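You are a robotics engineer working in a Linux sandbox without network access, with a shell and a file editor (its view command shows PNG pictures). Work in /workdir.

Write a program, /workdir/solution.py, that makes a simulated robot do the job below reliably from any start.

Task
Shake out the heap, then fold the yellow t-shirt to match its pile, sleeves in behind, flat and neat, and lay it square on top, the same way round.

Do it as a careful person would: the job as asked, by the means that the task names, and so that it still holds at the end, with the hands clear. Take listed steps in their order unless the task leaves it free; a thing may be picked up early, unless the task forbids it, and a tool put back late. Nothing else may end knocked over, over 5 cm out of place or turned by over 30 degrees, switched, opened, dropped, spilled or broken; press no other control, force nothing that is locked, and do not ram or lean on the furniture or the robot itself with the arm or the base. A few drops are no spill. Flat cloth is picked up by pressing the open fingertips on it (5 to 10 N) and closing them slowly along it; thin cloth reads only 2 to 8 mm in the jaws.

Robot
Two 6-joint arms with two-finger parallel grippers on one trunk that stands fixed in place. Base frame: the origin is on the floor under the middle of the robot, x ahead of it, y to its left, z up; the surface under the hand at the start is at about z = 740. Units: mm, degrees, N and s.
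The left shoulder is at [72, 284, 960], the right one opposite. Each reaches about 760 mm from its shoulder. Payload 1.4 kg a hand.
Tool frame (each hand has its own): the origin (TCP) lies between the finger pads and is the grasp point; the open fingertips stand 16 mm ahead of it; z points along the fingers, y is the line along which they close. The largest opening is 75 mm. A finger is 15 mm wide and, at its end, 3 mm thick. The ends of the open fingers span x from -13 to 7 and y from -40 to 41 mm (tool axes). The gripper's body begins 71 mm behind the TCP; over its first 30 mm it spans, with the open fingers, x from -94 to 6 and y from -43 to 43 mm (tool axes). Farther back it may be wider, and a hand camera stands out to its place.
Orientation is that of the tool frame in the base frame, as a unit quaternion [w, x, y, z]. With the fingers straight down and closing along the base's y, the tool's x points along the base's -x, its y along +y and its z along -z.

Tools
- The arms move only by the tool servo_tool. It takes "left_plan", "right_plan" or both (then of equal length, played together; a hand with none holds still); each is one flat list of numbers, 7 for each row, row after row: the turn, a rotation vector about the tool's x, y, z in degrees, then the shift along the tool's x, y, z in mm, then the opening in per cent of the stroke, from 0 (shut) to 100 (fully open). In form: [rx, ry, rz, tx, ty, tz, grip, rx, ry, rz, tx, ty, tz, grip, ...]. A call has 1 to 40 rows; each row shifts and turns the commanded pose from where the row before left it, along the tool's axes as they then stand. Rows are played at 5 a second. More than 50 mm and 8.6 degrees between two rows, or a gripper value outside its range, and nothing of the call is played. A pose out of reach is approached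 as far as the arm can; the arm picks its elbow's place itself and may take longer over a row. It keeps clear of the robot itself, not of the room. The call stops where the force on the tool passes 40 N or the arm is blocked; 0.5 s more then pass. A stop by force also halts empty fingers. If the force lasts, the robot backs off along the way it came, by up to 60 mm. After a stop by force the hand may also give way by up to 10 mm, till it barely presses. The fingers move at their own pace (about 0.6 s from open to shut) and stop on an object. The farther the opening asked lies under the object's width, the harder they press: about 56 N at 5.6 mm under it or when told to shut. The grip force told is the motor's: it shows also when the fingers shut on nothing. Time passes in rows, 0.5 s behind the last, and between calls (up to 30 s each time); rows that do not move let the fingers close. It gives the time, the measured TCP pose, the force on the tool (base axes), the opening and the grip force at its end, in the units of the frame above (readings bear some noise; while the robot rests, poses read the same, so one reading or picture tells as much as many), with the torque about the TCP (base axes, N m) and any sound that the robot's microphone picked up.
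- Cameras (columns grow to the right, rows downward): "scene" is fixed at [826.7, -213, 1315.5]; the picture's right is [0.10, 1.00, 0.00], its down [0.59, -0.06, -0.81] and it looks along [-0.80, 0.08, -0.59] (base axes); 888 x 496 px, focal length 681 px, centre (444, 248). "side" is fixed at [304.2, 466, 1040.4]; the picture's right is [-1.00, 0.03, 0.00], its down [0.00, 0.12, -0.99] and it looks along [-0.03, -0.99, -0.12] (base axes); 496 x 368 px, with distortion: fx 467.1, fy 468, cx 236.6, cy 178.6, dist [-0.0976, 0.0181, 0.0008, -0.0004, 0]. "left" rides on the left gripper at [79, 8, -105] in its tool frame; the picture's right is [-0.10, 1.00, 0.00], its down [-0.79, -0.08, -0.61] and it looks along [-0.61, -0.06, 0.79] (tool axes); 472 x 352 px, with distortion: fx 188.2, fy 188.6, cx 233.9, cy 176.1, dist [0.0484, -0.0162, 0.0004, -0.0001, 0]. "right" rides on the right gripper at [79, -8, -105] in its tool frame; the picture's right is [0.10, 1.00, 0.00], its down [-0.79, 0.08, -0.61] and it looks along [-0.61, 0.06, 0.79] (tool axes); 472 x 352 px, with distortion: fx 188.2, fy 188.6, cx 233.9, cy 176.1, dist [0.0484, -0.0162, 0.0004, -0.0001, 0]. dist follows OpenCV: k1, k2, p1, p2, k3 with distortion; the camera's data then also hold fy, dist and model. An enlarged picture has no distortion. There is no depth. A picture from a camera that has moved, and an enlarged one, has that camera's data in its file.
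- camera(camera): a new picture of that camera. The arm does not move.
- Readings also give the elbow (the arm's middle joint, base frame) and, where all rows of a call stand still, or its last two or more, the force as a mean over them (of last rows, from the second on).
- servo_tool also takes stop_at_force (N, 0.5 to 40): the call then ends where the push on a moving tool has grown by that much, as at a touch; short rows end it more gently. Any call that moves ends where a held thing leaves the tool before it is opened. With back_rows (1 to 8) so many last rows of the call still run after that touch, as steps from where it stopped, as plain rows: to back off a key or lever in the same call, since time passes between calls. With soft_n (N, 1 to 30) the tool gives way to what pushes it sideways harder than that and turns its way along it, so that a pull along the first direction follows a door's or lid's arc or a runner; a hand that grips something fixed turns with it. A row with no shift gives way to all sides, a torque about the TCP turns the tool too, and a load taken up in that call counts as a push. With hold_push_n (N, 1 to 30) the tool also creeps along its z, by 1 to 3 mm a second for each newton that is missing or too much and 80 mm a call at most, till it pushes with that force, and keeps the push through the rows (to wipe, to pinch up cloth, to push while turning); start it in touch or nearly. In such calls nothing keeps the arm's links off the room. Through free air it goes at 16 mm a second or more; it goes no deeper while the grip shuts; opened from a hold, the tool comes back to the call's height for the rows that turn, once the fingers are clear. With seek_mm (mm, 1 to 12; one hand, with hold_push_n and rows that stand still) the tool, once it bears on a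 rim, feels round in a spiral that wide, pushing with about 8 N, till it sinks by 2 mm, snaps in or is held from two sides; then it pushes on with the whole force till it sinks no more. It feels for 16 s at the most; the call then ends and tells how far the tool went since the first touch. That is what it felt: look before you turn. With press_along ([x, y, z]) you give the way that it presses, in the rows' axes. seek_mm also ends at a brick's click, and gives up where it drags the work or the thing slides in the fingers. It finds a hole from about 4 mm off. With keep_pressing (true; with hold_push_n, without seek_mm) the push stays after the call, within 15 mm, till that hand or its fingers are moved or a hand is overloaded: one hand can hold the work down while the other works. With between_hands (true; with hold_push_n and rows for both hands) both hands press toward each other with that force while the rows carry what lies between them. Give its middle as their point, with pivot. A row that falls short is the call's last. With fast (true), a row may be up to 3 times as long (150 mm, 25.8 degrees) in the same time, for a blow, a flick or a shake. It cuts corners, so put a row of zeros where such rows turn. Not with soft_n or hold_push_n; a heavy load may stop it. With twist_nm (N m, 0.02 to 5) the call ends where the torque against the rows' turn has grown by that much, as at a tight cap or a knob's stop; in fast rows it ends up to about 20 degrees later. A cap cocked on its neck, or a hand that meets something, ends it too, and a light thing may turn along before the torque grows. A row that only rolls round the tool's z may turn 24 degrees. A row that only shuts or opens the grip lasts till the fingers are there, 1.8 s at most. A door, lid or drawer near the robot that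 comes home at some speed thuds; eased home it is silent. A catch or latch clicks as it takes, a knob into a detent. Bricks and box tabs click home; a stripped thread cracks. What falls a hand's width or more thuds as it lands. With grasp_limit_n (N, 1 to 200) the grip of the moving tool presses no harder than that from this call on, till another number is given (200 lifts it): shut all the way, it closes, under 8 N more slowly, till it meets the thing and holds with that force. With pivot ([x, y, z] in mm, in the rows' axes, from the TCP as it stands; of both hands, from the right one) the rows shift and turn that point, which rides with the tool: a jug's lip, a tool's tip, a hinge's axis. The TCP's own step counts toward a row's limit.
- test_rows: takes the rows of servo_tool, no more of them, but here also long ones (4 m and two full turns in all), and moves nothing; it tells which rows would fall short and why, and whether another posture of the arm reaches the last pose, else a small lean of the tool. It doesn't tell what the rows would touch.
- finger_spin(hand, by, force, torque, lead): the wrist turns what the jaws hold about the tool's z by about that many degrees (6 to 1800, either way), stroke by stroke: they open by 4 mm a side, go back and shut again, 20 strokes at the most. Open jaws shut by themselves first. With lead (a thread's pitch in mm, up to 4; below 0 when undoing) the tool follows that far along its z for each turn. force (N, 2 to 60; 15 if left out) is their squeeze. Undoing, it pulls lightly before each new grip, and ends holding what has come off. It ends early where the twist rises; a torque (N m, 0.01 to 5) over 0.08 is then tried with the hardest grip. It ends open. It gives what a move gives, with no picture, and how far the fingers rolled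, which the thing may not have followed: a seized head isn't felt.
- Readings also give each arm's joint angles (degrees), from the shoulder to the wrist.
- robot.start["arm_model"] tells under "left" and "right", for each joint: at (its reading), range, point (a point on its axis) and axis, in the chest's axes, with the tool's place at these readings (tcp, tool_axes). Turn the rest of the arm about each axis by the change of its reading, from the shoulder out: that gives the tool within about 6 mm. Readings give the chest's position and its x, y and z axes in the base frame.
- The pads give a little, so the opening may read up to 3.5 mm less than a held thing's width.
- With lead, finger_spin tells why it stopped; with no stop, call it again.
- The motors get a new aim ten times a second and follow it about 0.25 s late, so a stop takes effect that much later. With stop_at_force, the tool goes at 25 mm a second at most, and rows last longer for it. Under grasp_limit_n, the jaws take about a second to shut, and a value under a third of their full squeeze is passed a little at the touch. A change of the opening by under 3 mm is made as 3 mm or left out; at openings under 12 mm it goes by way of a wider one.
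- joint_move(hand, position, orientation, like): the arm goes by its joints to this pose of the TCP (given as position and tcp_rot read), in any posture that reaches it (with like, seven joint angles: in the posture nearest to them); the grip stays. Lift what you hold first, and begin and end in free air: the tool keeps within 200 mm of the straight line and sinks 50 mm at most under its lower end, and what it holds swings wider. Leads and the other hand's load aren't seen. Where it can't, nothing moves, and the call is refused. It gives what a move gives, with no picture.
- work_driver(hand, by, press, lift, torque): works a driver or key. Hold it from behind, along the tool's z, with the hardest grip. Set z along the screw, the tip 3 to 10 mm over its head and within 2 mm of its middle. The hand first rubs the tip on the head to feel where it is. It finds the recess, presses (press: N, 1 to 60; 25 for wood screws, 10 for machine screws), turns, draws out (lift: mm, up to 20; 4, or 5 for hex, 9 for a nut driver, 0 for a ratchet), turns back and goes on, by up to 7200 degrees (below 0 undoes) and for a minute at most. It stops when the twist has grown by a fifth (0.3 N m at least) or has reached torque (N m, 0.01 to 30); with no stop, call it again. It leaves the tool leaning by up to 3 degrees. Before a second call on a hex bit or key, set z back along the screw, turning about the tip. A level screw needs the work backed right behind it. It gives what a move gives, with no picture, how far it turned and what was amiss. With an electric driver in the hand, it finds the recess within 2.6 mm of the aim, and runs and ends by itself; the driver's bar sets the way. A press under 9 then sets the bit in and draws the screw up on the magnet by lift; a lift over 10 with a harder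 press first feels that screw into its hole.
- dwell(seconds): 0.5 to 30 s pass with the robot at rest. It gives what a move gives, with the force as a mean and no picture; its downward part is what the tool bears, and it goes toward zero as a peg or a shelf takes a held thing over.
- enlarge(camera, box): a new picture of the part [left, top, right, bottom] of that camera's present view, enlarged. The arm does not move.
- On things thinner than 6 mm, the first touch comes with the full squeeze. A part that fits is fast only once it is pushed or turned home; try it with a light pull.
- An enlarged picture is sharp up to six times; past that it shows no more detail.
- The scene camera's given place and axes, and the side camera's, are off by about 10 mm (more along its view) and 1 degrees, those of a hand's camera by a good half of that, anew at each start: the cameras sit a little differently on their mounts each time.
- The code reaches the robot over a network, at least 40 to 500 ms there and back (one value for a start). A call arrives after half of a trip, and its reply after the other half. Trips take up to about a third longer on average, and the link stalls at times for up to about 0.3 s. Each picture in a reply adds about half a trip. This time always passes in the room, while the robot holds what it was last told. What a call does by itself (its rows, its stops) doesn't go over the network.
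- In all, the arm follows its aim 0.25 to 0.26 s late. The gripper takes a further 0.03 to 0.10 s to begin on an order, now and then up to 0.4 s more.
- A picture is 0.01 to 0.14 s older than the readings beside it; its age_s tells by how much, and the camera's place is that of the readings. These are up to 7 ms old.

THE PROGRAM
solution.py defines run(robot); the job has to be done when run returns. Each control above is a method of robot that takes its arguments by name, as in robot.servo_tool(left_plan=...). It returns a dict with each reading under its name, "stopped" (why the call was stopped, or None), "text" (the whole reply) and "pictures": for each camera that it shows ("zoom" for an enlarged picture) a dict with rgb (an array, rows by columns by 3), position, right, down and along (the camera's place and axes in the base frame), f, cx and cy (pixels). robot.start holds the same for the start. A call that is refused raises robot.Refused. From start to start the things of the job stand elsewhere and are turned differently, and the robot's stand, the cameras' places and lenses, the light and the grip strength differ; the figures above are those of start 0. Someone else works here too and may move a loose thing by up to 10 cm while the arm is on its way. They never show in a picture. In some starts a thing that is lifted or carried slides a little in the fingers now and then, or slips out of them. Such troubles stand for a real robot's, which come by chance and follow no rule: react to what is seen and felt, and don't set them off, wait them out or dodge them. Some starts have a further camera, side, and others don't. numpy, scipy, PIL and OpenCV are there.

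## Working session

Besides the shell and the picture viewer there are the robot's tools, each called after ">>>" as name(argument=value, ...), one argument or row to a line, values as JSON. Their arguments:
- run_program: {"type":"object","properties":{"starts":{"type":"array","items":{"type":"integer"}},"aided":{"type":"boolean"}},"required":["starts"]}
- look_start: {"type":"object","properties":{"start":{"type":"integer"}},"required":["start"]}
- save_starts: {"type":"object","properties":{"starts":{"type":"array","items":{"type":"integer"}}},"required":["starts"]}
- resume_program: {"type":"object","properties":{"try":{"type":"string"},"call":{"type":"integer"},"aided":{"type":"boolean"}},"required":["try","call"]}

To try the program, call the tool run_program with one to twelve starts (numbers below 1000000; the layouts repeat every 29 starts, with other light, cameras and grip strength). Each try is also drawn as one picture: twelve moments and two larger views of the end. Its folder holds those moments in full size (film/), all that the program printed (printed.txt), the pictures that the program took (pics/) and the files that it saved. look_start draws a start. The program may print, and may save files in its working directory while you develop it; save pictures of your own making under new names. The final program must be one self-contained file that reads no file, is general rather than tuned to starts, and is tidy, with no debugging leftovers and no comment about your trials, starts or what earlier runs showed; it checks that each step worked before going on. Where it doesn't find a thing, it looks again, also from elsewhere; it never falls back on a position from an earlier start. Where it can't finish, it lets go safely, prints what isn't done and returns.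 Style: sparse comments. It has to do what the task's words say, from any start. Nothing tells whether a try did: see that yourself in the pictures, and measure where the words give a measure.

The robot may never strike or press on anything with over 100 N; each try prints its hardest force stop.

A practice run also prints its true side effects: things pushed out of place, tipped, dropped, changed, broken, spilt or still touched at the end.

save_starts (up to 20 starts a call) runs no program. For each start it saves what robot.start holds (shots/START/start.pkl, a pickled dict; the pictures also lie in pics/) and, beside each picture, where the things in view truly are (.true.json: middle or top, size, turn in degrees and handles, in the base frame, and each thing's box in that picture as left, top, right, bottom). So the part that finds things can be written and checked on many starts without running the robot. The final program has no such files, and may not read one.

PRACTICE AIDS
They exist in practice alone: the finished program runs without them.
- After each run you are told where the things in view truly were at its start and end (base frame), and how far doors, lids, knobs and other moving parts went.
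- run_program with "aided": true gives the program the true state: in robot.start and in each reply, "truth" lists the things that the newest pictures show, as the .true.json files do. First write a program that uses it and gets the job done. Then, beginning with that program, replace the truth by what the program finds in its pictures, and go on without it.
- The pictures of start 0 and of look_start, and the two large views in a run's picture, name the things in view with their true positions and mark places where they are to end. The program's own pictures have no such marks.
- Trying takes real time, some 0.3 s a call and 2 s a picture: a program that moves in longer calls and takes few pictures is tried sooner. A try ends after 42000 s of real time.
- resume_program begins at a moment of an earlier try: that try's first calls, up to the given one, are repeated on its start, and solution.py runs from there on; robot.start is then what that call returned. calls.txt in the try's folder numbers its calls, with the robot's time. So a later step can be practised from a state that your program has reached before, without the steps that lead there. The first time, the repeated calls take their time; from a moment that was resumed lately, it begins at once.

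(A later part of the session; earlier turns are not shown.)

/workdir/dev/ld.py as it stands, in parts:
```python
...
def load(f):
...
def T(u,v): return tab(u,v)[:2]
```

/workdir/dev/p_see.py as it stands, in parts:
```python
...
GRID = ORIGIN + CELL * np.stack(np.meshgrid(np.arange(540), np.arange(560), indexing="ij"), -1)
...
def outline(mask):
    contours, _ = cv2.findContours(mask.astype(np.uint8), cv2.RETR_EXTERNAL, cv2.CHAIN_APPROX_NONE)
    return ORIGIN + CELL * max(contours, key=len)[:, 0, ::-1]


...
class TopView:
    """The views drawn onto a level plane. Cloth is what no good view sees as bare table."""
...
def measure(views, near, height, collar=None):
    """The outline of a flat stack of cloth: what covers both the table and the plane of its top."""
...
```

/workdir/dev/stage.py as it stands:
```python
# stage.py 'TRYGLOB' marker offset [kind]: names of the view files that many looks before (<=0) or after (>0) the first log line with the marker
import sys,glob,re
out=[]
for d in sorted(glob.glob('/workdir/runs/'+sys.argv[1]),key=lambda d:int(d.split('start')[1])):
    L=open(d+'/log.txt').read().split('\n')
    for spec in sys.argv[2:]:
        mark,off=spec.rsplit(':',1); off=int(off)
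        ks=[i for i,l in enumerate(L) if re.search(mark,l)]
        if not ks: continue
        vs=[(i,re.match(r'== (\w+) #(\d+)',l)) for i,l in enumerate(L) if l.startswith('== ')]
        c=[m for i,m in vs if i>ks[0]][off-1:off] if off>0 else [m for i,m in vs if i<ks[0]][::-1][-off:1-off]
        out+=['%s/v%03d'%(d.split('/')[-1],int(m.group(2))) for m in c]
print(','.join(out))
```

View /workdir/v/a.jpg

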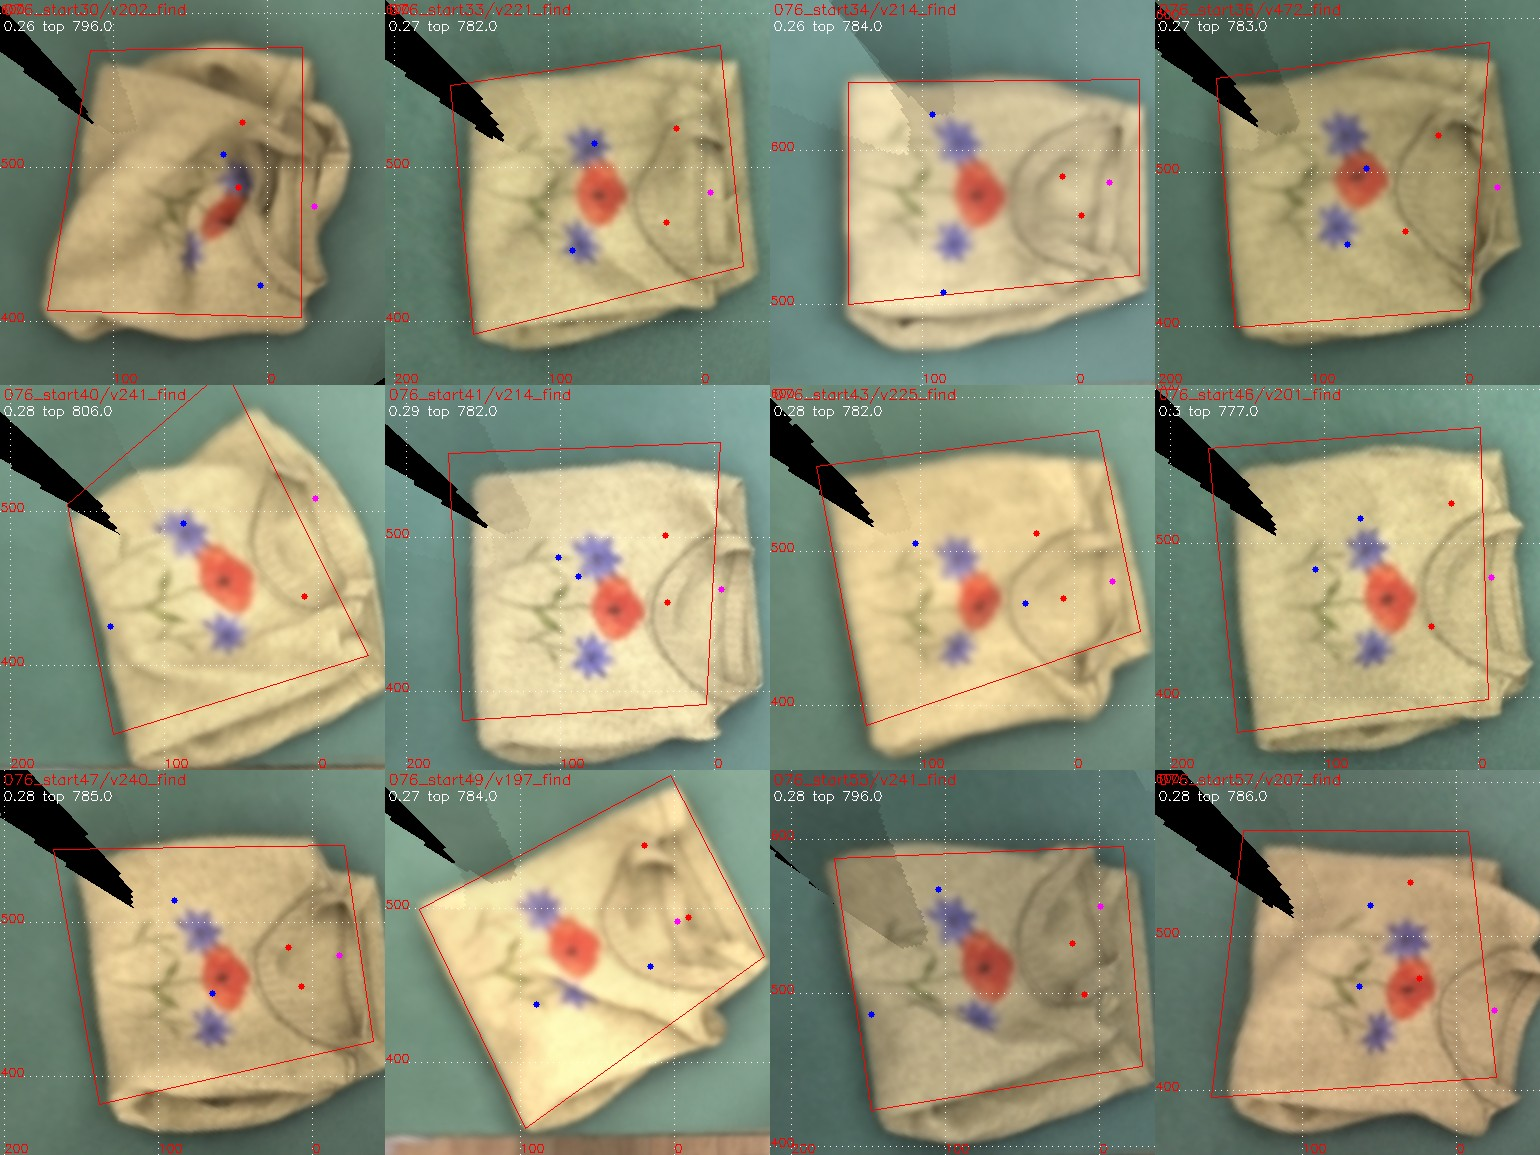

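```bash
cd /workdir/dev; python3 tp.py $(python3 stage.py '076_start*' '^halved:0') 4 10 225 1.2 | tail -1; cd ../runs; for s in 30 40 49 55 57; do grep -B9 -A3 "^    half " 076_start$s/log.txt | grep -v pinched | cut -c1-150; done
```

```text
    box [139. 454.] theta 351 [167. 380.] fill 0.97
    aim left [-0. -0.] 0.97 [-0. -1.  4.]
    aim right [-0.  2.] 0.97 [ 5. -2.  9.]
pressed  #186 t=294.2 l uv [305. 385. 746.] err [ 1. 16. 23.] F [-0. -1.  4.] open 26.2 st [36. -2.  3.]
pressed  #186 t=294.2 r uv [308. 496. 746.] err [ 6.  7. 21.] F [-1. -1. 10.] open 46.8 st [21.  4. 11.]
closed   #187 t=296.0 l uv [299. 387. 746.] err [ 7. 20. 25.] F [ 0. -1.  4.] open 1.5 st [36. -2.  3.]
closed   #187 t=296.0 r uv [326. 475. 745.] err [11.  8. 22.] F [-2. -0.  6.] open 3.2 st [21.  4. 11.]
    half 378.16 [400. 552.] [398. 552.] [43. -7.] (23, 418) (20, 522)
halved   #189 t=301.9 l uv [ -2. 417. 766.] err [4. 0. 6.] F [ 1. -2.  1.] open 1.5 st [48. -0. -0.]
halved   #189 t=301.9 r uv [ 15. 526. 765.] err [ 3. -0.  5.] F [-0. -1.  2.] open 3.2 st [ 16.   8. -26.]
== shirt #198 t=313 real 1249 top 796.0 open 0.26
    box [103. 443.] theta 353 [173. 377.] fill 0.90
    aim left [  8. -14.] 0.97 [-1.  2.  6.]
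    aim right [14. -8.] 0.97 [ 0. -3. -0.]
pressed  #225 t=330.1 l uv [263. 397. 744.] err [ 2. 13. 20.] F [-1.  1.  3.] open 25.8 st [40.  4. -4.]
pressed  #225 t=330.1 r uv [294. 500. 748.] err [ 6.  0. 24.] F [-0. -0.  6.] open 34.2 st [ 3. 11. 86.]
closed   #226 t=331.7 l uv [258. 398. 743.] err [ 7. 14. 22.] F [ 1. -1.  2.] open 1.9 st [40.  4. -4.]
closed   #226 t=331.7 r uv [289. 494. 746.] err [14.  0. 24.] F [1. 2. 8.] open 1.9 st [ 3. 11. 86.]
    half 374.6 [384. 536.] [373. 527.] [72. -9.] (30, 402) (22, 512)
halved   #228 t=337.8 l uv [ -0. 407. 766.] err [5. 4. 6.] F [ 1. -1.  0.] open 1.5 st [48. -8.  0.]
halved   #228 t=337.8 r uv [  8. 521. 762.] err [-1.  0.  2.] F [-1. -1.  0.] open 1.9 st [ 8. 32. 52.]
== shirt #237 t=349 real 1533 top 806.0 open 0.28
pressed  #176 t=216.2 r uv [298. 485. 748.] err [ 9.  4. 21.] F [0. 2. 5.] open 35.1 st [ 5. 24. 92.]
closed   #177 t=217.6 l uv [257. 400. 748.] err [ 3. 23. 29.] F [ 0. -1.  5.] open 1.6 st [28.  4. -7.]
closed   #177 t=217.6 r uv [290. 479. 745.] err [15.  4. 21.] F [1. 2. 5.] open 0.0 st [ 5. 24. 92.]
    aim right [ 6. 10.] 0.96 [1. 1. 5.]
pressed  #181 t=221.7 r uv [298. 484. 747.] err [ 7.  3. 20.] F [1. 2. 5.] open 35.1 st [ 2. 24. 92.]
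closed   #182 t=223.3 r uv [291. 478. 746.] err [15.  4. 22.] F [1. 2. 5.] open 2.0 st [ 2. 24. 92.]
    half 379.05 [395. 544.] [397. 541.] [ 78. -12.] (32, 418) (30, 515)
halved   #184 t=228.6 l uv [ 11. 420. 764.] err [5. 1. 4.] F [ 1. -1.  0.] open 1.6 st [48. -0. -0.]
halved   #184 t=228.6 r uv [ 30. 519. 765.] err [-1.  3.  5.] F [-0. -1.  1.] open 2.0 st [ 8. 40. 65.]
== shirt #193 t=238 real 1113 top 784.0 open 0.27
pressed  #220 t=279.8 r uv [298. 536. 747.] err [11.  3. 23.] F [0. 0. 9.] open 47.2 st [ 16. -11.  10.]
closed   #221 t=281.2 l uv [264. 430. 750.] err [ 5. 18. 31.] F [0. 0. 3.] open 0.0 st [54. -0.  0.]
closed   #221 t=281.2 r uv [284. 559. 746.] err [15.  9. 25.] F [-1. -1.  6.] open 2.2 st [ 16. -11.  10.]
    aim left [  4. -16.] 0.96 [-3. -1.  5.]
pressed  #225 t=285.7 l uv [262. 448. 750.] err [ 0. 19. 29.] F [-1. -3.  4.] open 26.0 st [44.  0. -0.]
closed   #226 t=287.2 l uv [257. 454. 751.] err [ 6. 25. 33.] F [1. 1. 5.] open 4.2 st [49.  0. -0.]
    half 382.0 [442. 597.] [436. 601.] [ 85. -14.] (31, 467) (31, 585)
halved   #228 t=292.7 l uv [  5. 481. 771.] err [ 3.  3. 11.] F [ 0. -2.  1.] open 4.0 st [64.  8. 13.]
halved   #228 t=292.7 r uv [ 33. 595. 765.] err [0. 1. 5.] F [1. 1. 1.] open 2.0 st [32. 16.  0.]
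== shirt #237 t=302 real 1441 top 796.0 open 0.28
pressed  #186 t=238.5 r uv [329. 494. 748.] err [ 7.  8. 24.] F [-0.  2.  7.] open 38.8 st [  8.  17. 103.]
closed   #187 t=240.0 l uv [300. 390. 746.] err [ 8. 23. 27.] F [ 1. -0.  6.] open 0.8 st [28.  0. -0.]
closed   #187 t=240.0 r uv [323. 486. 745.] err [15. 11. 25.] F [-1.  1.  6.] open 2.8 st [  8.  17. 103.]
    aim left [ 6. 10.] 0.96 [ 3. -4. 13.]
pressed  #191 t=244.3 l uv [309. 381. 746.] err [-1. 18. 24.] F [ 0. -1.  5.] open 26.0 st [28.  0. -1.]
closed   #192 t=245.8 l uv [304. 385. 746.] err [ 5. 21. 27.] F [ 0. -1.  6.] open 4.4 st [28.  0. -1.]
    half 382.2 [386. 543.] [387. 541.] [41. -4.] (34, 401) (26, 509)
halved   #194 t=251.2 l uv [ 11. 395. 769.] err [0. 2. 9.] F [ 1. -1.  0.] open 4.0 st [40.  0. 13.]
halved   #194 t=251.2 r uv [ 16. 507. 764.] err [ 3. -1.  4.] F [-0. -0.  1.] open 2.8 st [-0. -0. 78.]
== shirt #203 t=262 real 1190 top 786.0 open 0.28
```

View /workdir/v/a.jpg

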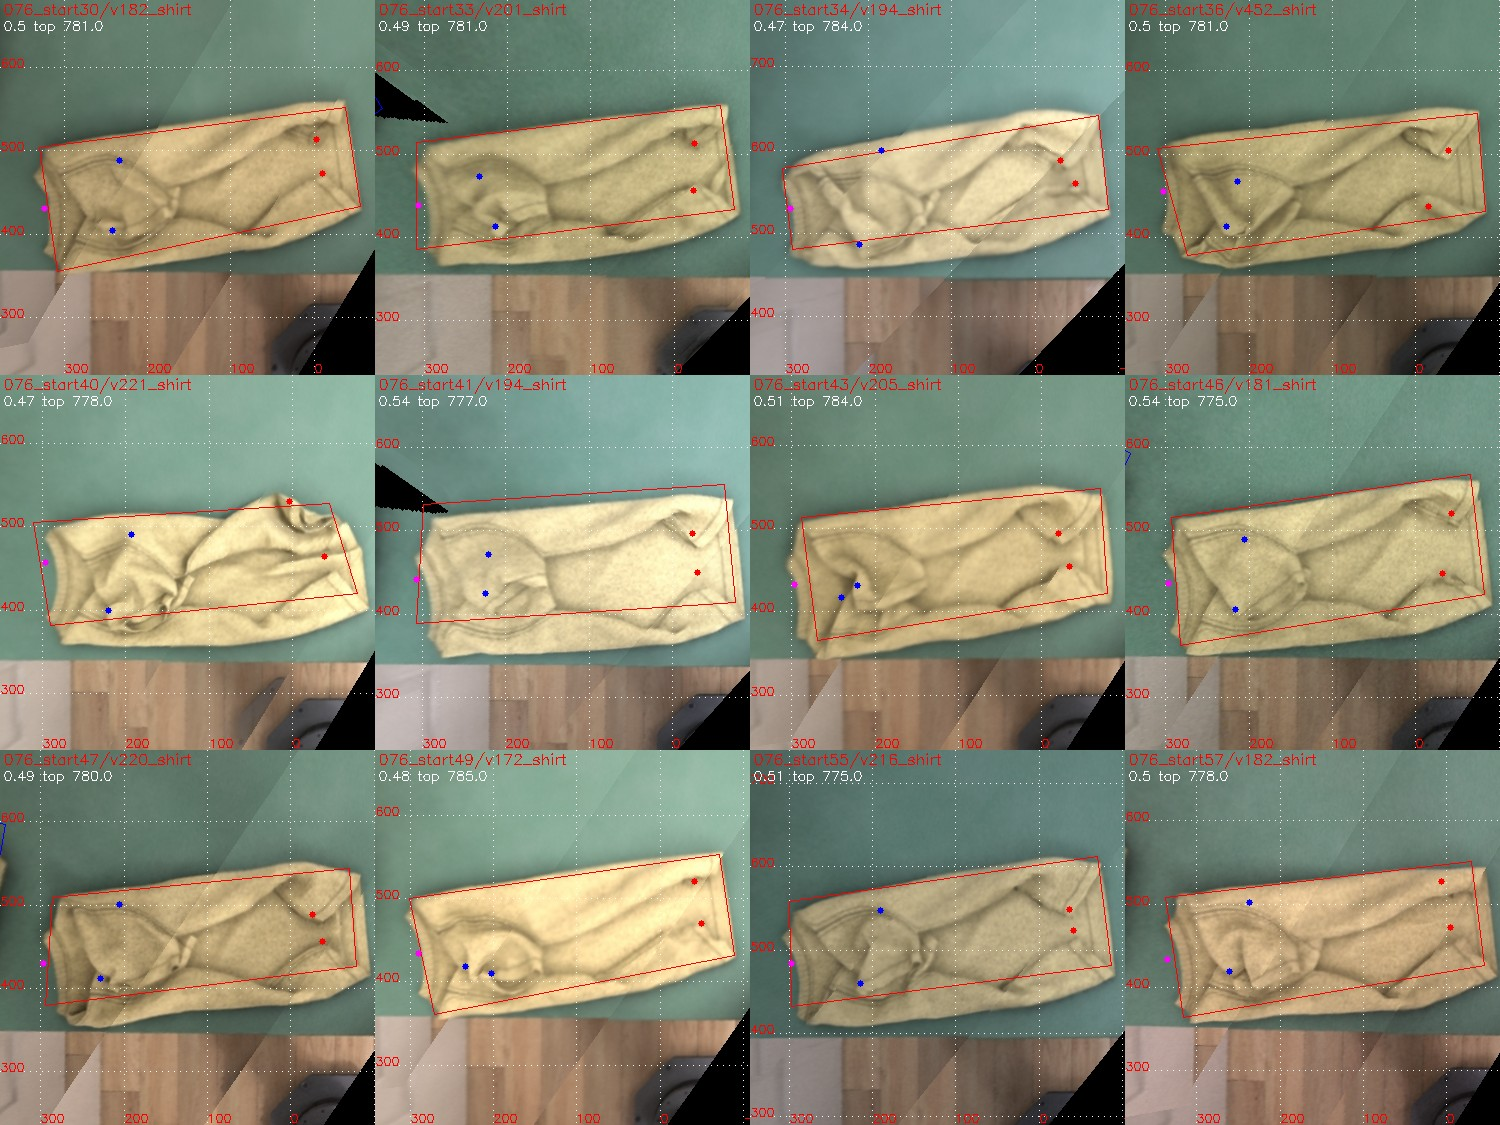

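```bash
cd /workdir/dev; python3 tp.py $(python3 stage.py '076_start*' 'held at \[:1') 4 68 135 0.7 | tail -1; cd ../runs; for s in 30 33 34 36 40 41 43 46 47 55 57; do echo "# $s"; grep -B8 -A2 "^    held at \[" 076_start$s/log.txt | grep -v -E "pinched" | cut -c1-130; done
```

```text
# 30
    aim left [-2. -8.] 0.96 [0. 7. 6.]
    aim right [ 4. -2.] 0.98 [3. 0. 7.]
pressed  #272 t=457.4 l uv [132. 435. 750.] err [-2. 18. 26.] F [ 1. -1.  5.] open 36.8 st [ 29.  -4. -10.]
pressed  #272 t=457.4 r uv [104. 566. 746.] err [ 3.  3. 16.] F [0. 1. 4.] open 45.0 st [-13.   7.  62.]
closed   #273 t=459.7 l uv [110. 437. 753.] err [-4. 23. 32.] F [0. 0. 6.] open 3.5 st [ 29.  -4. -10.]
closed   #273 t=459.7 r uv [ 87. 556. 745.] err [ 6. -0. 18.] F [-1.  1.  8.] open 4.5 st [-13.   7.  62.]
    held at [-77. -67.] [ 60. -54.]
laid     #275 t=465.5 l uv [353. 479. 810.] err [-6.  2. 12.] F [-0.  0. -0.] open 3.2 st [46. -0.  9.]
laid     #275 t=465.5 r uv [332. 615. 805.] err [-3.  3.  6.] F [-2. -3.  1.] open 4.2 st [28. 14. 73.]
# 33
    aim left [-0. -0.] 0.98 [-1.  0.  4.]
    aim right [ 6. -2.] 0.79 [ 1. -2.  5.]
pressed  #283 t=471.2 l uv [140. 398. 751.] err [-6. 17. 26.] F [ 0. -0.  3.] open 38.8 st [ 38.  16. -32.]
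pressed  #283 t=471.2 r uv [195. 517. 748.] err [ 2.  2. 20.] F [-0.  0.  7.] open 35.7 st [-7.  1. 49.]
closed   #284 t=473.0 l uv [127. 409. 753.] err [-2. 21. 31.] F [0. 0. 5.] open 8.0 st [ 38.  16. -32.]
closed   #284 t=473.0 r uv [187. 517. 748.] err [11.  1. 24.] F [ 1. -0.  8.] open 6.6 st [-7.  1. 49.]
    held at [-68. -69.] [ 59. -74.]
laid     #286 t=479.2 l uv [355. 372. 808.] err [-2.  5.  8.] F [ 1. -0.  1.] open 8.0 st [ 50.   0. -14.]
laid     #286 t=479.2 r uv [409. 488. 804.] err [-3. -1.  3.] F [2. 0. 0.] open 3.5 st [32. 14. 62.]
# 34
    aim left [-2. -2.] 0.94 [ 0. -0.  5.]
    aim right [  4. -12.] 0.93 [ -2.   2. -11.]
pressed  #268 t=415.4 l uv [143. 498. 750.] err [-0. 13. 28.] F [-0. -5.  6.] open 43.0 st [ 48.   8. -18.]
pressed  #268 t=415.4 r uv [145. 646. 748.] err [ 7.  5. 23.] F [ 0.  0. 10.] open 34.7 st [ 1. -5. 49.]
closed   #269 t=417.0 l uv [118. 509. 751.] err [-2. 22. 32.] F [0. 0. 5.] open 4.6 st [ 48.   8. -18.]
closed   #269 t=417.0 r uv [137. 645. 747.] err [15.  8. 26.] F [ 1. -0.  9.] open 2.1 st [ 1. -5. 49.]
    held at [-68. -66.] [ 70. -79.]
laid     #271 t=422.8 l uv [350. 491. 812.] err [-3.  5. 12.] F [ 0.  0. -0.] open 4.4 st [ 46.  -0. -12.]
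laid     #271 t=422.8 r uv [386. 631. 804.] err [-3.  0.  4.] F [-3. -3.  1.] open 1.8 st [42. 11. 56.]
# 36
    aim left [ 4. -2.] 0.98 [-0. -1.  6.]
    aim right [10. -4.] 0.94 [2. 0. 6.]
pressed  #510 t=686.8 l uv [142. 427. 755.] err [-7. 22. 31.] F [-1.  1.  7.] open 38.6 st [ 29.   2. -21.]
pressed  #510 t=686.8 r uv [157. 541. 750.] err [ 3.  0. 20.] F [3. 3. 6.] open 42.2 st [-10.  10.  50.]
closed   #511 t=688.4 l uv [126. 433. 756.] err [-3. 27. 36.] F [ 1. -1.  8.] open 7.6 st [ 29.   2. -21.]
closed   #511 t=688.4 r uv [145. 538. 750.] err [11. -3. 23.] F [1. 0. 9.] open 8.2 st [-10.  10.  50.]
    held at [-68. -70.] [ 50. -59.]
laid     #513 t=694.6 l uv [364. 392. 808.] err [-4.  4.  9.] F [ 1. -0. -0.] open 7.3 st [46. -0. -3.]
laid     #513 t=694.6 r uv [382. 510. 803.] err [-4. -1.  4.] F [-1.  0.  1.] open 5.0 st [27. 13. 63.]
# 40
    aim left [10. -6.] 0.97 [-2.  3. 10.]
    aim right [-2.  2.] 0.6 [ 3. -5.  0.]
pressed  #303 t=449.1 l uv [115. 370. 747.] err [-4.  8. 21.] F [-1. -3.  9.] open 45.6 st [ 29.   5. -27.]
pressed  #303 t=449.1 r uv [150. 481. 749.] err [-1.  7. 17.] F [-1.  1.  3.] open 39.5 st [-15.   9.  45.]
closed   #304 t=450.8 l uv [ 95. 383. 748.] err [-1. 18. 24.] F [0. 0. 5.] open 6.5 st [ 29.   5. -27.]
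closed   #304 t=450.8 r uv [138. 474. 747.] err [ 5. -3. 18.] F [1. 1. 8.] open 8.0 st [-15.   9.  45.]
    held at [-69. -66.] [ 61. -52.]
laid     #306 t=456.9 l uv [295. 360. 800.] err [-2.  3.  2.] F [-0.  0.  0.] open 6.1 st [ 54.   0. -16.]
laid     #306 t=456.9 r uv [352. 462. 804.] err [-3.  4.  6.] F [-3. -1.  1.] open 7.6 st [18. 15. 50.]
# 41
    aim left [ 4. -4.] 0.97 [-1.  1.  8.]
    aim right [ 6. -2.] 0.97 [2. 2. 3.]
pressed  #268 t=372.1 l uv [149. 383. 746.] err [-4.  9. 21.] F [-0.  1.  8.] open 41.1 st [ 21.   1. -24.]
pressed  #268 t=372.1 r uv [156. 532. 747.] err [ 4.  0. 18.] F [-1.  1.  5.] open 36.9 st [-11.   9.  55.]
closed   #269 t=373.9 l uv [131. 395. 746.] err [-1. 18. 25.] F [ 1. -2.  7.] open 7.8 st [ 21.   1. -24.]
closed   #269 t=373.9 r uv [145. 526. 747.] err [10. -4. 20.] F [2. 1. 8.] open 6.5 st [-11.   9.  55.]
    held at [-74. -68.] [ 73. -64.]
laid     #271 t=379.3 l uv [375. 372. 807.] err [-3.  2.  8.] F [0. 0. 1.] open 7.3 st [42.  0. -1.]
laid     #271 t=379.3 r uv [387. 515. 803.] err [-4. -1.  4.] F [-2. -1.  2.] open 4.7 st [27. 10. 70.]
# 43
    aim left [  6. -10.] 0.98 [ 0. -4.  9.]
    aim right [ 6. -4.] 0.93 [2. 0. 7.]
pressed  #263 t=380.6 l uv [129. 396. 749.] err [-5. 11. 24.] F [-0. -2.  9.] open 38.4 st [ 28.   8. -32.]
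pressed  #263 t=380.6 r uv [154. 530. 747.] err [ 3.  1. 17.] F [-0. -1.  3.] open 42.9 st [-11.   6.  47.]
closed   #264 t=382.2 l uv [119. 405. 747.] err [ 3. 14. 25.] F [ 1. -0.  7.] open 2.9 st [ 28.   8. -32.]
closed   #264 t=382.2 r uv [142. 528. 746.] err [11. -2. 19.] F [1. 0. 7.] open 8.3 st [-11.   6.  47.]
    held at [-76. -76.] [ 60. -63.]
laid     #266 t=388.0 l uv [338. 363. 805.] err [-2.  5.  7.] F [-0.  1.  1.] open 2.9 st [ 46.  -0. -23.]
laid     #266 t=388.0 r uv [381. 482. 799.] err [-3. -3.  1.] F [2. 0. 1.] open 5.1 st [25. 12. 56.]
# 46
    aim right [ 4. -0.] 0.85 [ 3. -1.  6.]
pressed  #244 t=318.1 r uv [132. 528. 750.] err [ 1.  3. 19.] F [-2. -0.  4.] open 22.1 st [-13.  13.  51.]
closed   #245 t=319.5 r uv [131. 528. 748.] err [ 9.  3. 20.] F [1. 2. 8.] open 0.0 st [-13.  13.  51.]
    aim right [ 4. -0.] 0.86 [2. 1. 7.]
pressed  #249 t=323.7 r uv [126. 527. 749.] err [ 2.  0. 21.] F [-2. -1.  7.] open 26.0 st [-13.  16.  50.]
closed   #250 t=325.1 r uv [122. 526. 748.] err [10.  0. 23.] F [1. 1. 8.] open 2.0 st [-13.  16.  50.]
    held at [-78. -65.] [ 63. -45.]
laid     #252 t=330.2 l uv [357. 369. 804.] err [-5.  4.  7.] F [-0.  0. -0.] open 6.2 st [42. -0. -2.]
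laid     #252 t=330.2 r uv [371. 510. 801.] err [-3.  2.  3.] F [ 2.  0. -0.] open 2.0 st [24. 10. 62.]
# 47
    aim left [ 2. -6.] 0.96 [-1. -0.  5.]
    aim right [ 6. -4.] 0.88 [-2. -3.  1.]
pressed  #278 t=394.1 l uv [125. 392. 750.] err [-2. 10. 26.] F [-1. -2.  9.] open 41.1 st [ 25.   5. -30.]
pressed  #278 t=394.1 r uv [144. 528. 747.] err [-2. -1. 17.] F [-1.  1.  4.] open 44.0 st [-12.  10.  50.]
closed   #279 t=395.6 l uv [106. 408. 750.] err [-1. 22. 29.] F [ 1. -1.  7.] open 8.4 st [ 25.   5. -30.]
closed   #279 t=395.6 r uv [133. 525. 747.] err [ 7. -3. 20.] F [1. 1. 7.] open 8.4 st [-12.  10.  50.]
    held at [-69. -70.] [ 62. -66.]
laid     #281 t=401.4 l uv [336. 376. 804.] err [-3.  3.  7.] F [-1.  0.  0.] open 5.3 st [ 46.  -0. -13.]
laid     #281 t=401.4 r uv [365. 507. 804.] err [-5.  4.  7.] F [ 1. -1.  1.] open 5.1 st [23. 13. 62.]
# 55
    aim left [ 4. -4.] 0.98 [ 1. -6. 13.]
    aim right [-2. -4.] 0.94 [8. 1. 5.]
pressed  #287 t=383.1 l uv [138. 425. 751.] err [-7. 11. 28.] F [-0. -3.  9.] open 42.0 st [ 36.   9. -26.]
pressed  #287 t=383.1 r uv [164. 574. 747.] err [ 6.  4. 21.] F [1. 1. 8.] open 36.8 st [-3. -5. 49.]
closed   #288 t=384.5 l uv [120. 441. 753.] err [-4. 22. 33.] F [ 1. -1.  6.] open 4.8 st [ 36.   9. -26.]
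closed   #288 t=384.5 r uv [153. 574. 747.] err [12.  4. 24.] F [ 0.  2. 10.] open 6.4 st [-3. -5. 49.]
    held at [-78. -61.] [ 75. -72.]
laid     #290 t=390.6 l uv [320. 406. 807.] err [-4.  4.  8.] F [-1. -0.  0.] open 4.8 st [ 50.  -0. -30.]
laid     #290 t=390.6 r uv [397. 531. 804.] err [-6.  5.  5.] F [-5. -2.  1.] open 3.4 st [34. 10. 45.]
# 57
    aim left [ 6. -2.] 0.97 [-3.  1.  7.]
    aim right [ 2. -0.] 0.95 [ 1. -7. -0.]
pressed  #261 t=355.0 l uv [144. 410. 749.] err [-5. 10. 25.] F [1. 0. 8.] open 42.0 st [ 25.  -1. -18.]
pressed  #261 t=355.0 r uv [123. 546. 745.] err [-2.  4. 14.] F [-1.  1.  6.] open 35.6 st [-12.   9.  57.]
closed   #262 t=356.5 l uv [123. 420. 749.] err [-4. 20. 29.] F [ 1. -1.  7.] open 8.4 st [ 25.  -1. -17.]
closed   #262 t=356.5 r uv [117. 540. 745.] err [ 7.  1. 18.] F [ 1.  2. 10.] open 8.0 st [-13.   9.  57.]
    held at [-69. -72.] [ 67. -67.]
laid     #264 t=362.3 l uv [349. 416. 807.] err [-4.  3.  8.] F [0. 0. 0.] open 5.6 st [46.  0. -8.]
laid     #264 t=362.3 r uv [365. 545. 804.] err [-1.  1.  5.] F [-3. -2.  0.] open 7.2 st [27. 13. 62.]
```

View /workdir/v/a.jpg

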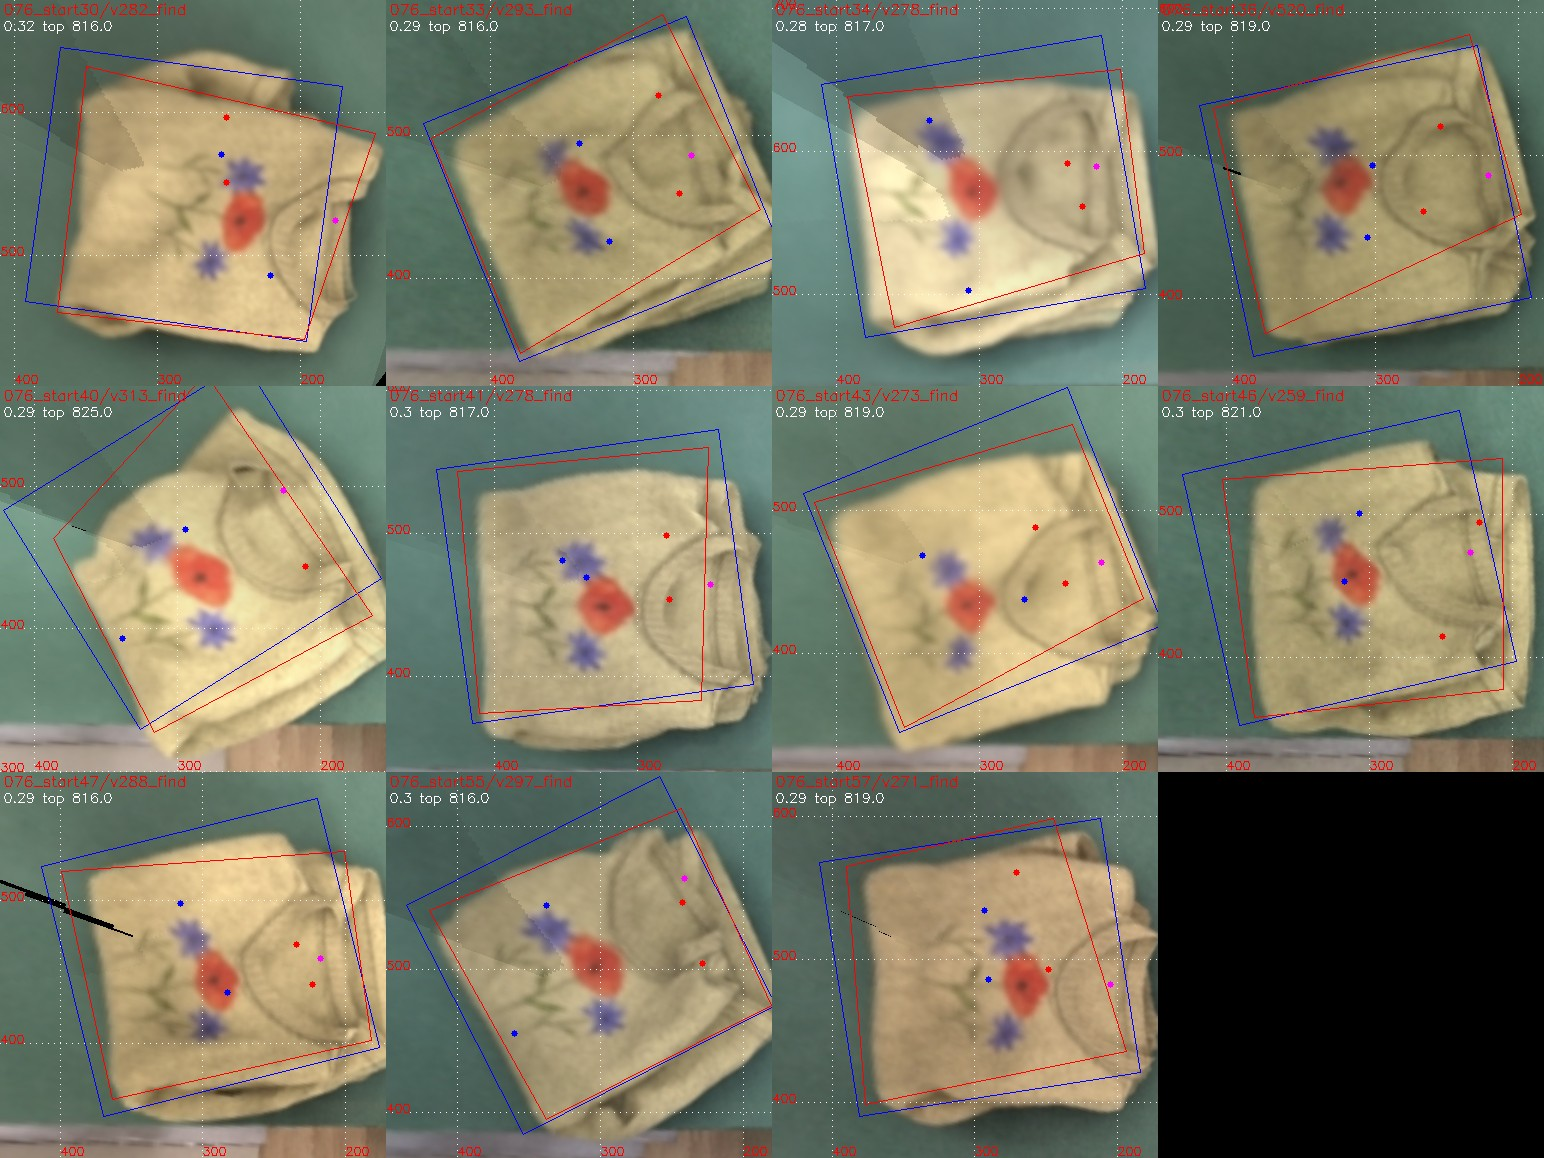

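```bash
cd /workdir/dev; cat ld.py; cat > gate.py <<'E'
import sys,subprocess
from ld import *
names=subprocess.check_output(['python3','stage.py',sys.argv[1],'^halved:2']).decode().strip().split(',')
for n in names:
    f=glob.glob('/workdir/runs/'+n+'_find.pkl')
    if not f: continue
    d=pickle.load(open(f[0],'rb')); vs=[]
    for x in d['views']:
        v=object.__new__(View); v.__dict__.update(x); vs.append(v)
    t=d['truth']['yellow t-shirt']
    b=measure(vs,np.array(t['centre'][:2]),22,T(-1,0))
    top=TopView(vs,30)
    loc=lambda P:(P-b.middle)@np.transpose([b.across,b.collar])
    red=loc(GRID[top.red&b.mask]); blue=loc(GRID[top.blue&b.mask]); s=blue[:,0]>red[:,0].mean()
    rim=loc(outline(b.mask)); out=(np.abs(rim)-b.size/2).max(1)
    print(n[:12],b.size,'fill %.2f'%b.fill,'out %.0f in %.0f'%(out.max(),out.min()),'red',len(red),red.mean(0),'fromfold %.0f'%(red[:,1].mean()+b.size[1]/2),'blue',s.sum(),(~s).sum(),blue[s].mean(0)-blue[~s].mean(0),'top',t['top_z']-740)
E
python3 gate.py '067_start*'; python3 gate.py '076_start*'; grep -h "theta 3[45].* \[1[5-9].\. 3" ../runs/0{67,76}_*/log.txt
```

```text
import pickle,glob,os,sys
import numpy as np, cv2
from vis import sheet
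src=''.join(open('/workdir/dev/'+f).read() for f in ('p_geo.py','p_rig.py','p_see.py','p_hands.py','p_job.py') if os.path.exists('/workdir/dev/'+f))
exec(compile(src,'lib','exec'))
np.set_printoptions(precision=1,suppress=True,linewidth=200)
def tab(u,v,z=740): return np.array([(u+v)/2**.5,(u-v)/2**.5,z])
def uv(p):
    p=np.array(p,float); return np.r_[(p[0]+p[1])/2**.5,(p[0]-p[1])/2**.5,p[2:]]
def load(f):
    d=pickle.load(open(f,'rb'))
    cal={}
    for h,c in d['cal'].items():
        cal[h]=Calibration(h); cal[h].__dict__.update(c)
        if 'gripper' in c: cal[h].clear=ndimage.binary_erosion(~c['gripper'],iterations=4)
    V=[]
    old=cal['right'].x[12]>.2 and 'gripper' in d['cal']['right']
    if old:
        X=pickle.load(open('/workdir/dev/newcal.pkl','rb'))[int(f.split('start')[1].split('/')[0])]
        for h in cal: cal[h].x=X[h]
    for x in d['views']:
        v=View.__new__(View); v.__dict__.update(x); V.append(v)
        if old: cal[v.hand].correct(v)
        if not hasattr(v,'clear'):
            v.clear=cal[v.hand].clear
    for v in V:
        if getattr(v,'colour',None) is None: v.colour=table_colour([w for w in V if w.hand==v.hand],v.clear) if not any(getattr(w,'colour',None) is not None and w.hand==v.hand for w in V) else [w.colour for w in V if getattr(w,'colour',None) is not None and w.hand==v.hand][0]
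    d['views']=V; d['cal']=cal
    return d
def tmosaic(views,u0=-250,u1=620,v0=280,v1=980,s=1.5,z=743):
    # table frame picture: u to the left, v upward (as the robot sees it)
    Vv,U=np.meshgrid(np.arange(v1,v0,-s),np.arange(u1,u0,-s),indexing='ij')
    P=np.stack([(U+Vv)/2**.5,(U-Vv)/2**.5,U*0+z],-1)
    out=np.zeros(U.shape+(3,),np.float32); W=np.zeros(U.shape,np.float32)
    for v in views:
        px=v.project(P).astype(np.float32)
        im=cv2.remap(v.rgb,px[...,0],px[...,1],cv2.INTER_LINEAR).astype(np.float32)
        ok=cv2.remap(v.clear.astype(np.uint8),px[...,0],px[...,1],cv2.INTER_NEAREST)>0
        d=P-v.p; r=np.linalg.norm(d,axis=-1)
        w=ok*((-d[...,2]/r)**2*400/r*(v.K[0,0]/188)**.3)**20
        out+=im*w[...,None]; W+=w
    im=(out/np.maximum(W,1e-30)[...,None]).astype(np.uint8)
    def pt(p):
        q=uv(p); return int((u1-q[0])/s),int((v1-q[1])/s)
    for u in range(int(np.ceil(u0/100))*100,u1,100):
        c=int((u1-u)/s); im[::6,c:c+1]=(255,255,255); cv2.putText(im,str(u),(c,im.shape[0]-3),0,.4,(255,0,0))
    for v in range(int(np.ceil(v0/100))*100,v1,100):
        r=int((v1-v)/s); im[r:r+1,::6]=(255,255,255); cv2.putText(im,str(v),(0,r),0,.4,(255,0,0))
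    return im,pt
def drawn(f,truth=True,**kw):
    d=load(f); im,pt=tmosaic(d['views'],**kw)
    t=d['truth'].get('yellow t-shirt')
    if truth and t and 'own_corners' in t:
        for k,c in enumerate(t['own_corners']+[t['neck']]): cv2.circle(im,pt(c),3,[(255,0,0),(255,0,0),(0,0,255),(0,0,255),(255,0,255)][k],-1)
    cv2.putText(im,f.split('runs/')[-1][:-4],(3,14),0,.5,(255,0,0),1)
    return im

def uvview(img,u0=-250,u1=620,v0=280,v1=980,s=1.5):
    Vv,U=np.meshgrid(np.arange(v1,v0,-s),np.arange(u1,u0,-s),indexing='ij')
    P=(np.stack([(U+Vv)/2**.5,(U-Vv)/2**.5],-1)-ORIGIN)/CELL
    im=cv2.remap(np.clip(img,0,255).astype(np.uint8),P[...,1].astype(np.float32),P[...,0].astype(np.float32),cv2.INTER_LINEAR)
    def pt(p):
        q=uv(p); return int((u1-q[0])/s),int((v1-q[1])/s)
    return im,pt
def edge(m): return m&~ndimage.binary_erosion(m)
def T(u,v): return tab(u,v)[:2]
067_start29/ [196.5 188.9] fill 0.96 out 5 in -21 red 206 [-0.3  5. ] fromfold 99 blue 62 42 [62.4  3.3] top 41.0
067_start31/ [171.8 185.3] fill 0.92 out 3 in -29 red 212 [12.3  2.5] fromfold 95 blue 65 49 [62.8  2.5] top 57.0
067_start32/ [184.2 186.7] fill 0.96 out 7 in -19 red 148 [-12.3   1.4] fromfold 95 blue 62 43 [58.4  8.4] top 43.0
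067_start35/ [192.1 190.6] fill 0.93 out 4 in -20 red 256 [16.7  6.8] fromfold 102 blue 11 55 [66.2  1.8] top 40.0
067_start37/ [180.4 188.2] fill 0.92 out 3 in -21 red 120 [4.4 9.1] fromfold 103 blue 64 65 [48.  15.3] top 43.0
067_start38/ [188.  188.2] fill 0.94 out 3 in -23 red 162 [-6.9  3.1] fromfold 97 blue 47 25 [44.5 11.4] top 53.0
067_start39/ [183.8 185. ] fill 0.92 out 4 in -23 red 205 [5.4 3.8] fromfold 96 blue 63 35 [60.6  0.2] top 43.0
067_start44/ [177.5 185.2] fill 0.93 out 2 in -22 red 230 [ 3.  -1.2] fromfold 91 blue 71 56 [61.6  4.8] top 46.0
067_start45/ [181.6 182.3] fill 0.95 out 4 in -22 red 202 [ 6.2 -1.6] fromfold 90 blue 0 34 [nan nan] top 45.0
067_start48/ [173.9 185.3] fill 0.91 out 3 in -17 red 179 [-6.2  7.1] fromfold 100 blue 37 67 [56.2  7.9] top 43.0
067_start50/ [157.8 187.8] fill 0.94 out 3 in -21 red 204 [-3.9 -0.7] fromfold 93 blue 24 47 [57.2 14.2] top 48.0
076_start30/ [203.3 176.8] fill 0.89 out 8 in -26 red 94 [-11.7  20.9] fromfold 109 blue 35 4 [52.8 19.5] top 56.0
076_start33/ [178.  189.3] fill 0.93 out 3 in -23 red 202 [1.9 2.1] fromfold 97 blue 47 43 [63.2 12.7] top 42.0
076_start34/ [176.8 196.6] fill 0.92 out 1 in -25 red 200 [ 7.4 -5.5] fromfold 93 blue 56 36 [64.9  3.4] top 44.0
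076_start36/ [181.7 189.3] fill 0.93 out 3 in -27 red 189 [7.6 1.3] fromfold 96 blue 74 61 [58.7 13.2] top 43.0
076_start40/ [201.4 190. ] fill 0.90 out 9 in -24 red 209 [6.8 9.3] fromfold 104 blue 67 45 [69.6  5.8] top 66.0
076_start41/ [193.6 188.6] fill 0.93 out 2 in -26 red 198 [-2.   8.2] fromfold 102 blue 76 58 [64.2  9.1] top 42.0
076_start43/ [184.8 190.8] fill 0.94 out 2 in -25 red 139 [-8.6 -4.3] fromfold 91 blue 58 21 [57.4 12.6] top 42.0
076_start46/ [193.1 184.2] fill 0.95 out 3 in -18 red 219 [-4.9 11.1] fromfold 103 blue 54 36 [63.8  1.9] top 37.0
076_start47/ [192.  192.9] fill 0.91 out 2 in -29 red 187 [-2.5 -5. ] fromfold 91 blue 58 44 [63.8  0.7] top 45.0
076_start49/ [170.3 191.6] fill 0.95 out 5 in -29 red 167 [11.6 -9.8] fromfold 86 blue 52 11 [59.1  6.6] top 44.0
076_start55/ [202.3 193. ] fill 0.90 out 4 in -26 red 239 [ 4.8 -2.6] fromfold 94 blue 75 25 [64.8 -2.6] top 56.0
076_start57/ [183.8 196.2] fill 0.92 out 8 in -21 red 191 [ 0.1 19. ] fromfold 117 blue 64 33 [60.9 15.3] top 46.0
    box [ 91. 452.] theta 354 [180. 381.] fill 0.96
    box [103. 496.] theta 355 [162. 379.] fill 0.95
    box [101. 480.] theta 354 [179. 376.] fill 0.96
    box [ 89. 493.] theta 355 [179. 384.] fill 0.96
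    box [143. 468.] theta 352 [164. 382.] fill 0.96
    box [113. 474.] theta 349 [178. 383.] fill 0.94
    box [102. 517.] theta 353 [172. 382.] fill 0.96
    box [103. 455.] theta 355 [170. 382.] fill 0.98
    box [ 95. 460.] theta 354 [161. 383.] fill 0.96
    box [ 73. 501.] theta 356 [159. 388.] fill 0.93
    box [ 91. 514.] theta 354 [169. 380.] fill 0.95
    box [ 93. 517.] theta 354 [156. 380.] fill 0.97
    box [ 96. 513.] theta 355 [157. 380.] fill 0.97
    box [139. 454.] theta 351 [167. 380.] fill 0.97
    box [104. 455.] theta 352 [168. 381.] fill 0.96
    box [106. 548.] theta 350 [166. 384.] fill 0.94
    box [110. 460.] theta 353 [164. 383.] fill 0.97
    box [103. 443.] theta 353 [173. 377.] fill 0.90
    box [102. 442.] theta 355 [181. 384.] fill 0.96
    box [110. 453.] theta 351 [175. 386.] fill 0.96
    box [105. 454.] theta 353 [181. 381.] fill 0.97
    box [100. 455.] theta 353 [170. 379.] fill 0.96
    box [104. 455.] theta 351 [161. 381.] fill 0.97
    box [107. 507.] theta 351 [173. 385.] fill 0.96
    box [136. 451.] theta 354 [168. 384.] fill 0.97/workdir/dev/gate.py:16: RuntimeWarning: Mean of empty slice.
  print(n[:12],b.size,'fill %.2f'%b.fill,'out %.0f in %.0f'%(out.max(),out.min()),'red',len(red),red.mean(0),'fromfold %.0f'%(red[:,1].mean()+b.size[1]/2),'blue',s.sum(),(~s).sum(),blue[s].mean(0)-blue[~s].mean(0),'top',t['top_z']-740)
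numpy/_core/_methods.py:136: RuntimeWarning: invalid value encountered in divide
  ret = um.true_divide(
```

```bash
cd /workdir/runs; ls -d 06[89]* 07*| tr '\n' ' '; for d in 06[89]* 07[0-5]*; do echo "# $d"; grep -E "^== |on pile|drawn" $d/log.txt | cut -c1-120 | tail -5; done; grep -E "^== shirt" 076_start46/log.txt; python3 - <<'E'
import pickle,glob
d=pickle.load(open(sorted(glob.glob('/workdir/runs/076_start46/v*.pkl'))[-1],'rb'))
for k,t in d['truth'].items():
    if 'shirt' in k: print(t)
E
```

```text
068_start50 069_start50 070_start37 071_start37 072_start37 073_start37 074_start37 075_start37 076_start30 076_start33 076_start34 076_start36 076_start40 076_start41 076_start43 076_start46 076_start47 076_start49 076_start55 076_start57 # 068_start50
== find #360 t=491 real 1343 top 819.0 open 0.27 (318, 516, 158) (327, 520, 159)
== find #368 t=508 real 1392 top 819.0 open 0.27 (380, 558, 112) (384, 549, 113)
== find #376 t=522 real 1418 top 819.0 open 0.27 (380, 582, 99) (383, 574, 101)
== find #384 t=537 real 1454 top 819.0 open 0.27 (376, 675, 93) (378, 668, 95)
# 069_start50
drawn    #397 t=555.6 r uv [300. 654. 788.] err [22. 20. 47.] F [2. 1. 3.] open 0.0 st [58. -0. 90.]
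== find #402 t=561 real 230 top 820.0 open 0.28 (303, 649, 104) (306, 641, 106)
on pile  #404 t=565.8 r uv [306. 661. 787.] err [19. 18. 49.] F [-2. -1.  5.] open 0.0 st [58. -0. 90.]
drawn    #406 t=568.0 r uv [307. 721. 788.] err [26.  7. 49.] F [ 1. -2.  4.] open 0.0 st [58. -0. 90.]
== find #411 t=573 real 300 top 820.0 open 0.28 (308, 707, 106) (313, 699, 107)
# 070_start37
on pile  #223 t=293.1 r uv [425. 595. 776.] err [20. 10. 52.] F [-0.  0.  4.] open 0.0 st [58. -0. 90.]
drawn    #225 t=296.4 r uv [280. 465. 770.] err [24. 20. 47.] F [1. 1. 4.] open 0.0 st [58. -0. 90.]
== find #230 t=301 real 624 top 783.0 open 0.27 (282, 476, 153) (293, 478, 155)
# 071_start37
on pile  #223 t=292.9 r uv [420. 592. 777.] err [15.  7. 37.] F [ 1. -0.  1.] open 0.0 st [58. -0. 90.]
drawn    #224 t=296.1 r uv [274. 461. 772.] err [18. 16. 32.] F [2. 1. 3.] open 0.0 st [58. -0. 90.]
== find #229 t=301 real 14 top 783.0 open 0.27 (272, 467, 151) (283, 467, 153)
# 072_start37
on pile  #223 t=292.8 r uv [398. 572. 776.] err [15.  8. 35.] F [ 0. -1.  1.] open 0.0 st [58. -0. 90.]
drawn    #224 t=296.0 r uv [250. 440. 772.] err [17. 16. 31.] F [2. 1. 2.] open 0.0 st [58. -0. 90.]
== find #229 t=301 real 14 top 783.0 open 0.27 (273, 464, 152) (282, 463, 153)
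# 073_start37
on pile  #223 t=293.2 r uv [417. 586. 772.] err [27. 14. 68.] F [-2. -1.  5.] open 0.0 st [58. -0. 90.]
drawn    #224 t=296.4 r uv [273. 451. 768.] err [31. 19. 64.] F [1. 0. 7.] open 0.0 st [58. -0. 90.]
== find #229 t=301 real 14 top 783.0 open 0.27 (310, 501, 156) (320, 505, 158)
# 074_start37
on pile  #223 t=292.8 r uv [399. 574. 778.] err [ 9.  4. 23.] F [-0. -1.  1.] open 0.0 st [58. -0. 90.]
drawn    #224 t=296.0 r uv [252. 440. 773.] err [11. 10. 19.] F [2. 1. 2.] open 0.0 st [58. -0. 90.]
== find #229 t=301 real 14 top 783.0 open 0.27 (276, 462, 150) (286, 460, 152)
# 075_start37
on pile  #223 t=292.8 r uv [407. 576. 774.] err [24. 11. 49.] F [-2. -2.  4.] open 0.0 st [48. -0. 90.]
drawn    #224 t=296.0 r uv [265. 449. 771.] err [32. 25. 46.] F [2. 2. 5.] open 0.0 st [48. -0. 90.]
== find #229 t=301 real 14 top 783.0 open 0.27 (288, 477, 156) (297, 478, 157)
== shirt #53 t=67 real 85 top 852.0 open 0.21
== shirt #78 t=100 real 377 top 765.0 open 0.65
== shirt #100 t=130 real 634 top 759.0 open 0.99
== shirt #112 t=144 real 671 top 759.0 open 0.99
== shirt #127 t=162 real 731 top 764.0 open 0.92
== shirt #141 t=180 real 788 top 768.0 open 0.77
== shirt #153 t=194 real 833 top 769.0 open 0.76
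== shirt #167 t=211 real 897 top 769.0 open 0.69
== shirt #181 t=228 real 962 top 775.0 open 0.54
== shirt #197 t=251 real 1077 top 777.0 open 0.3
{'name': 'yellow t-shirt', 'centre': [706.0, -54.0, 793.0], 'corners': [[670.0, -178.0, 772.0], [821.0, -124.0, 786.0], [740.0, 56.0, 789.0], [590.0, -23.0, 786.0]], 'top_z': 820.0, 'own_corners': [[774.0, -126.0, 789.0], [689.0, -127.0, 790.0], [750.0, -43.0, 801.0], [701.0, -50.0, 787.0]], 'lies_open': 0.3, 'neck': [752.0, -126.0, 787.0]}
{'name': 'folded yellow t-shirt', 'centre': [709.0, -41.0, 750.0], 'size': [180.0, 199.0, 20.0], 'yaw': -149.0, 'tilt': 0, 'foot_top_z': [737.0, 762.0]}
```

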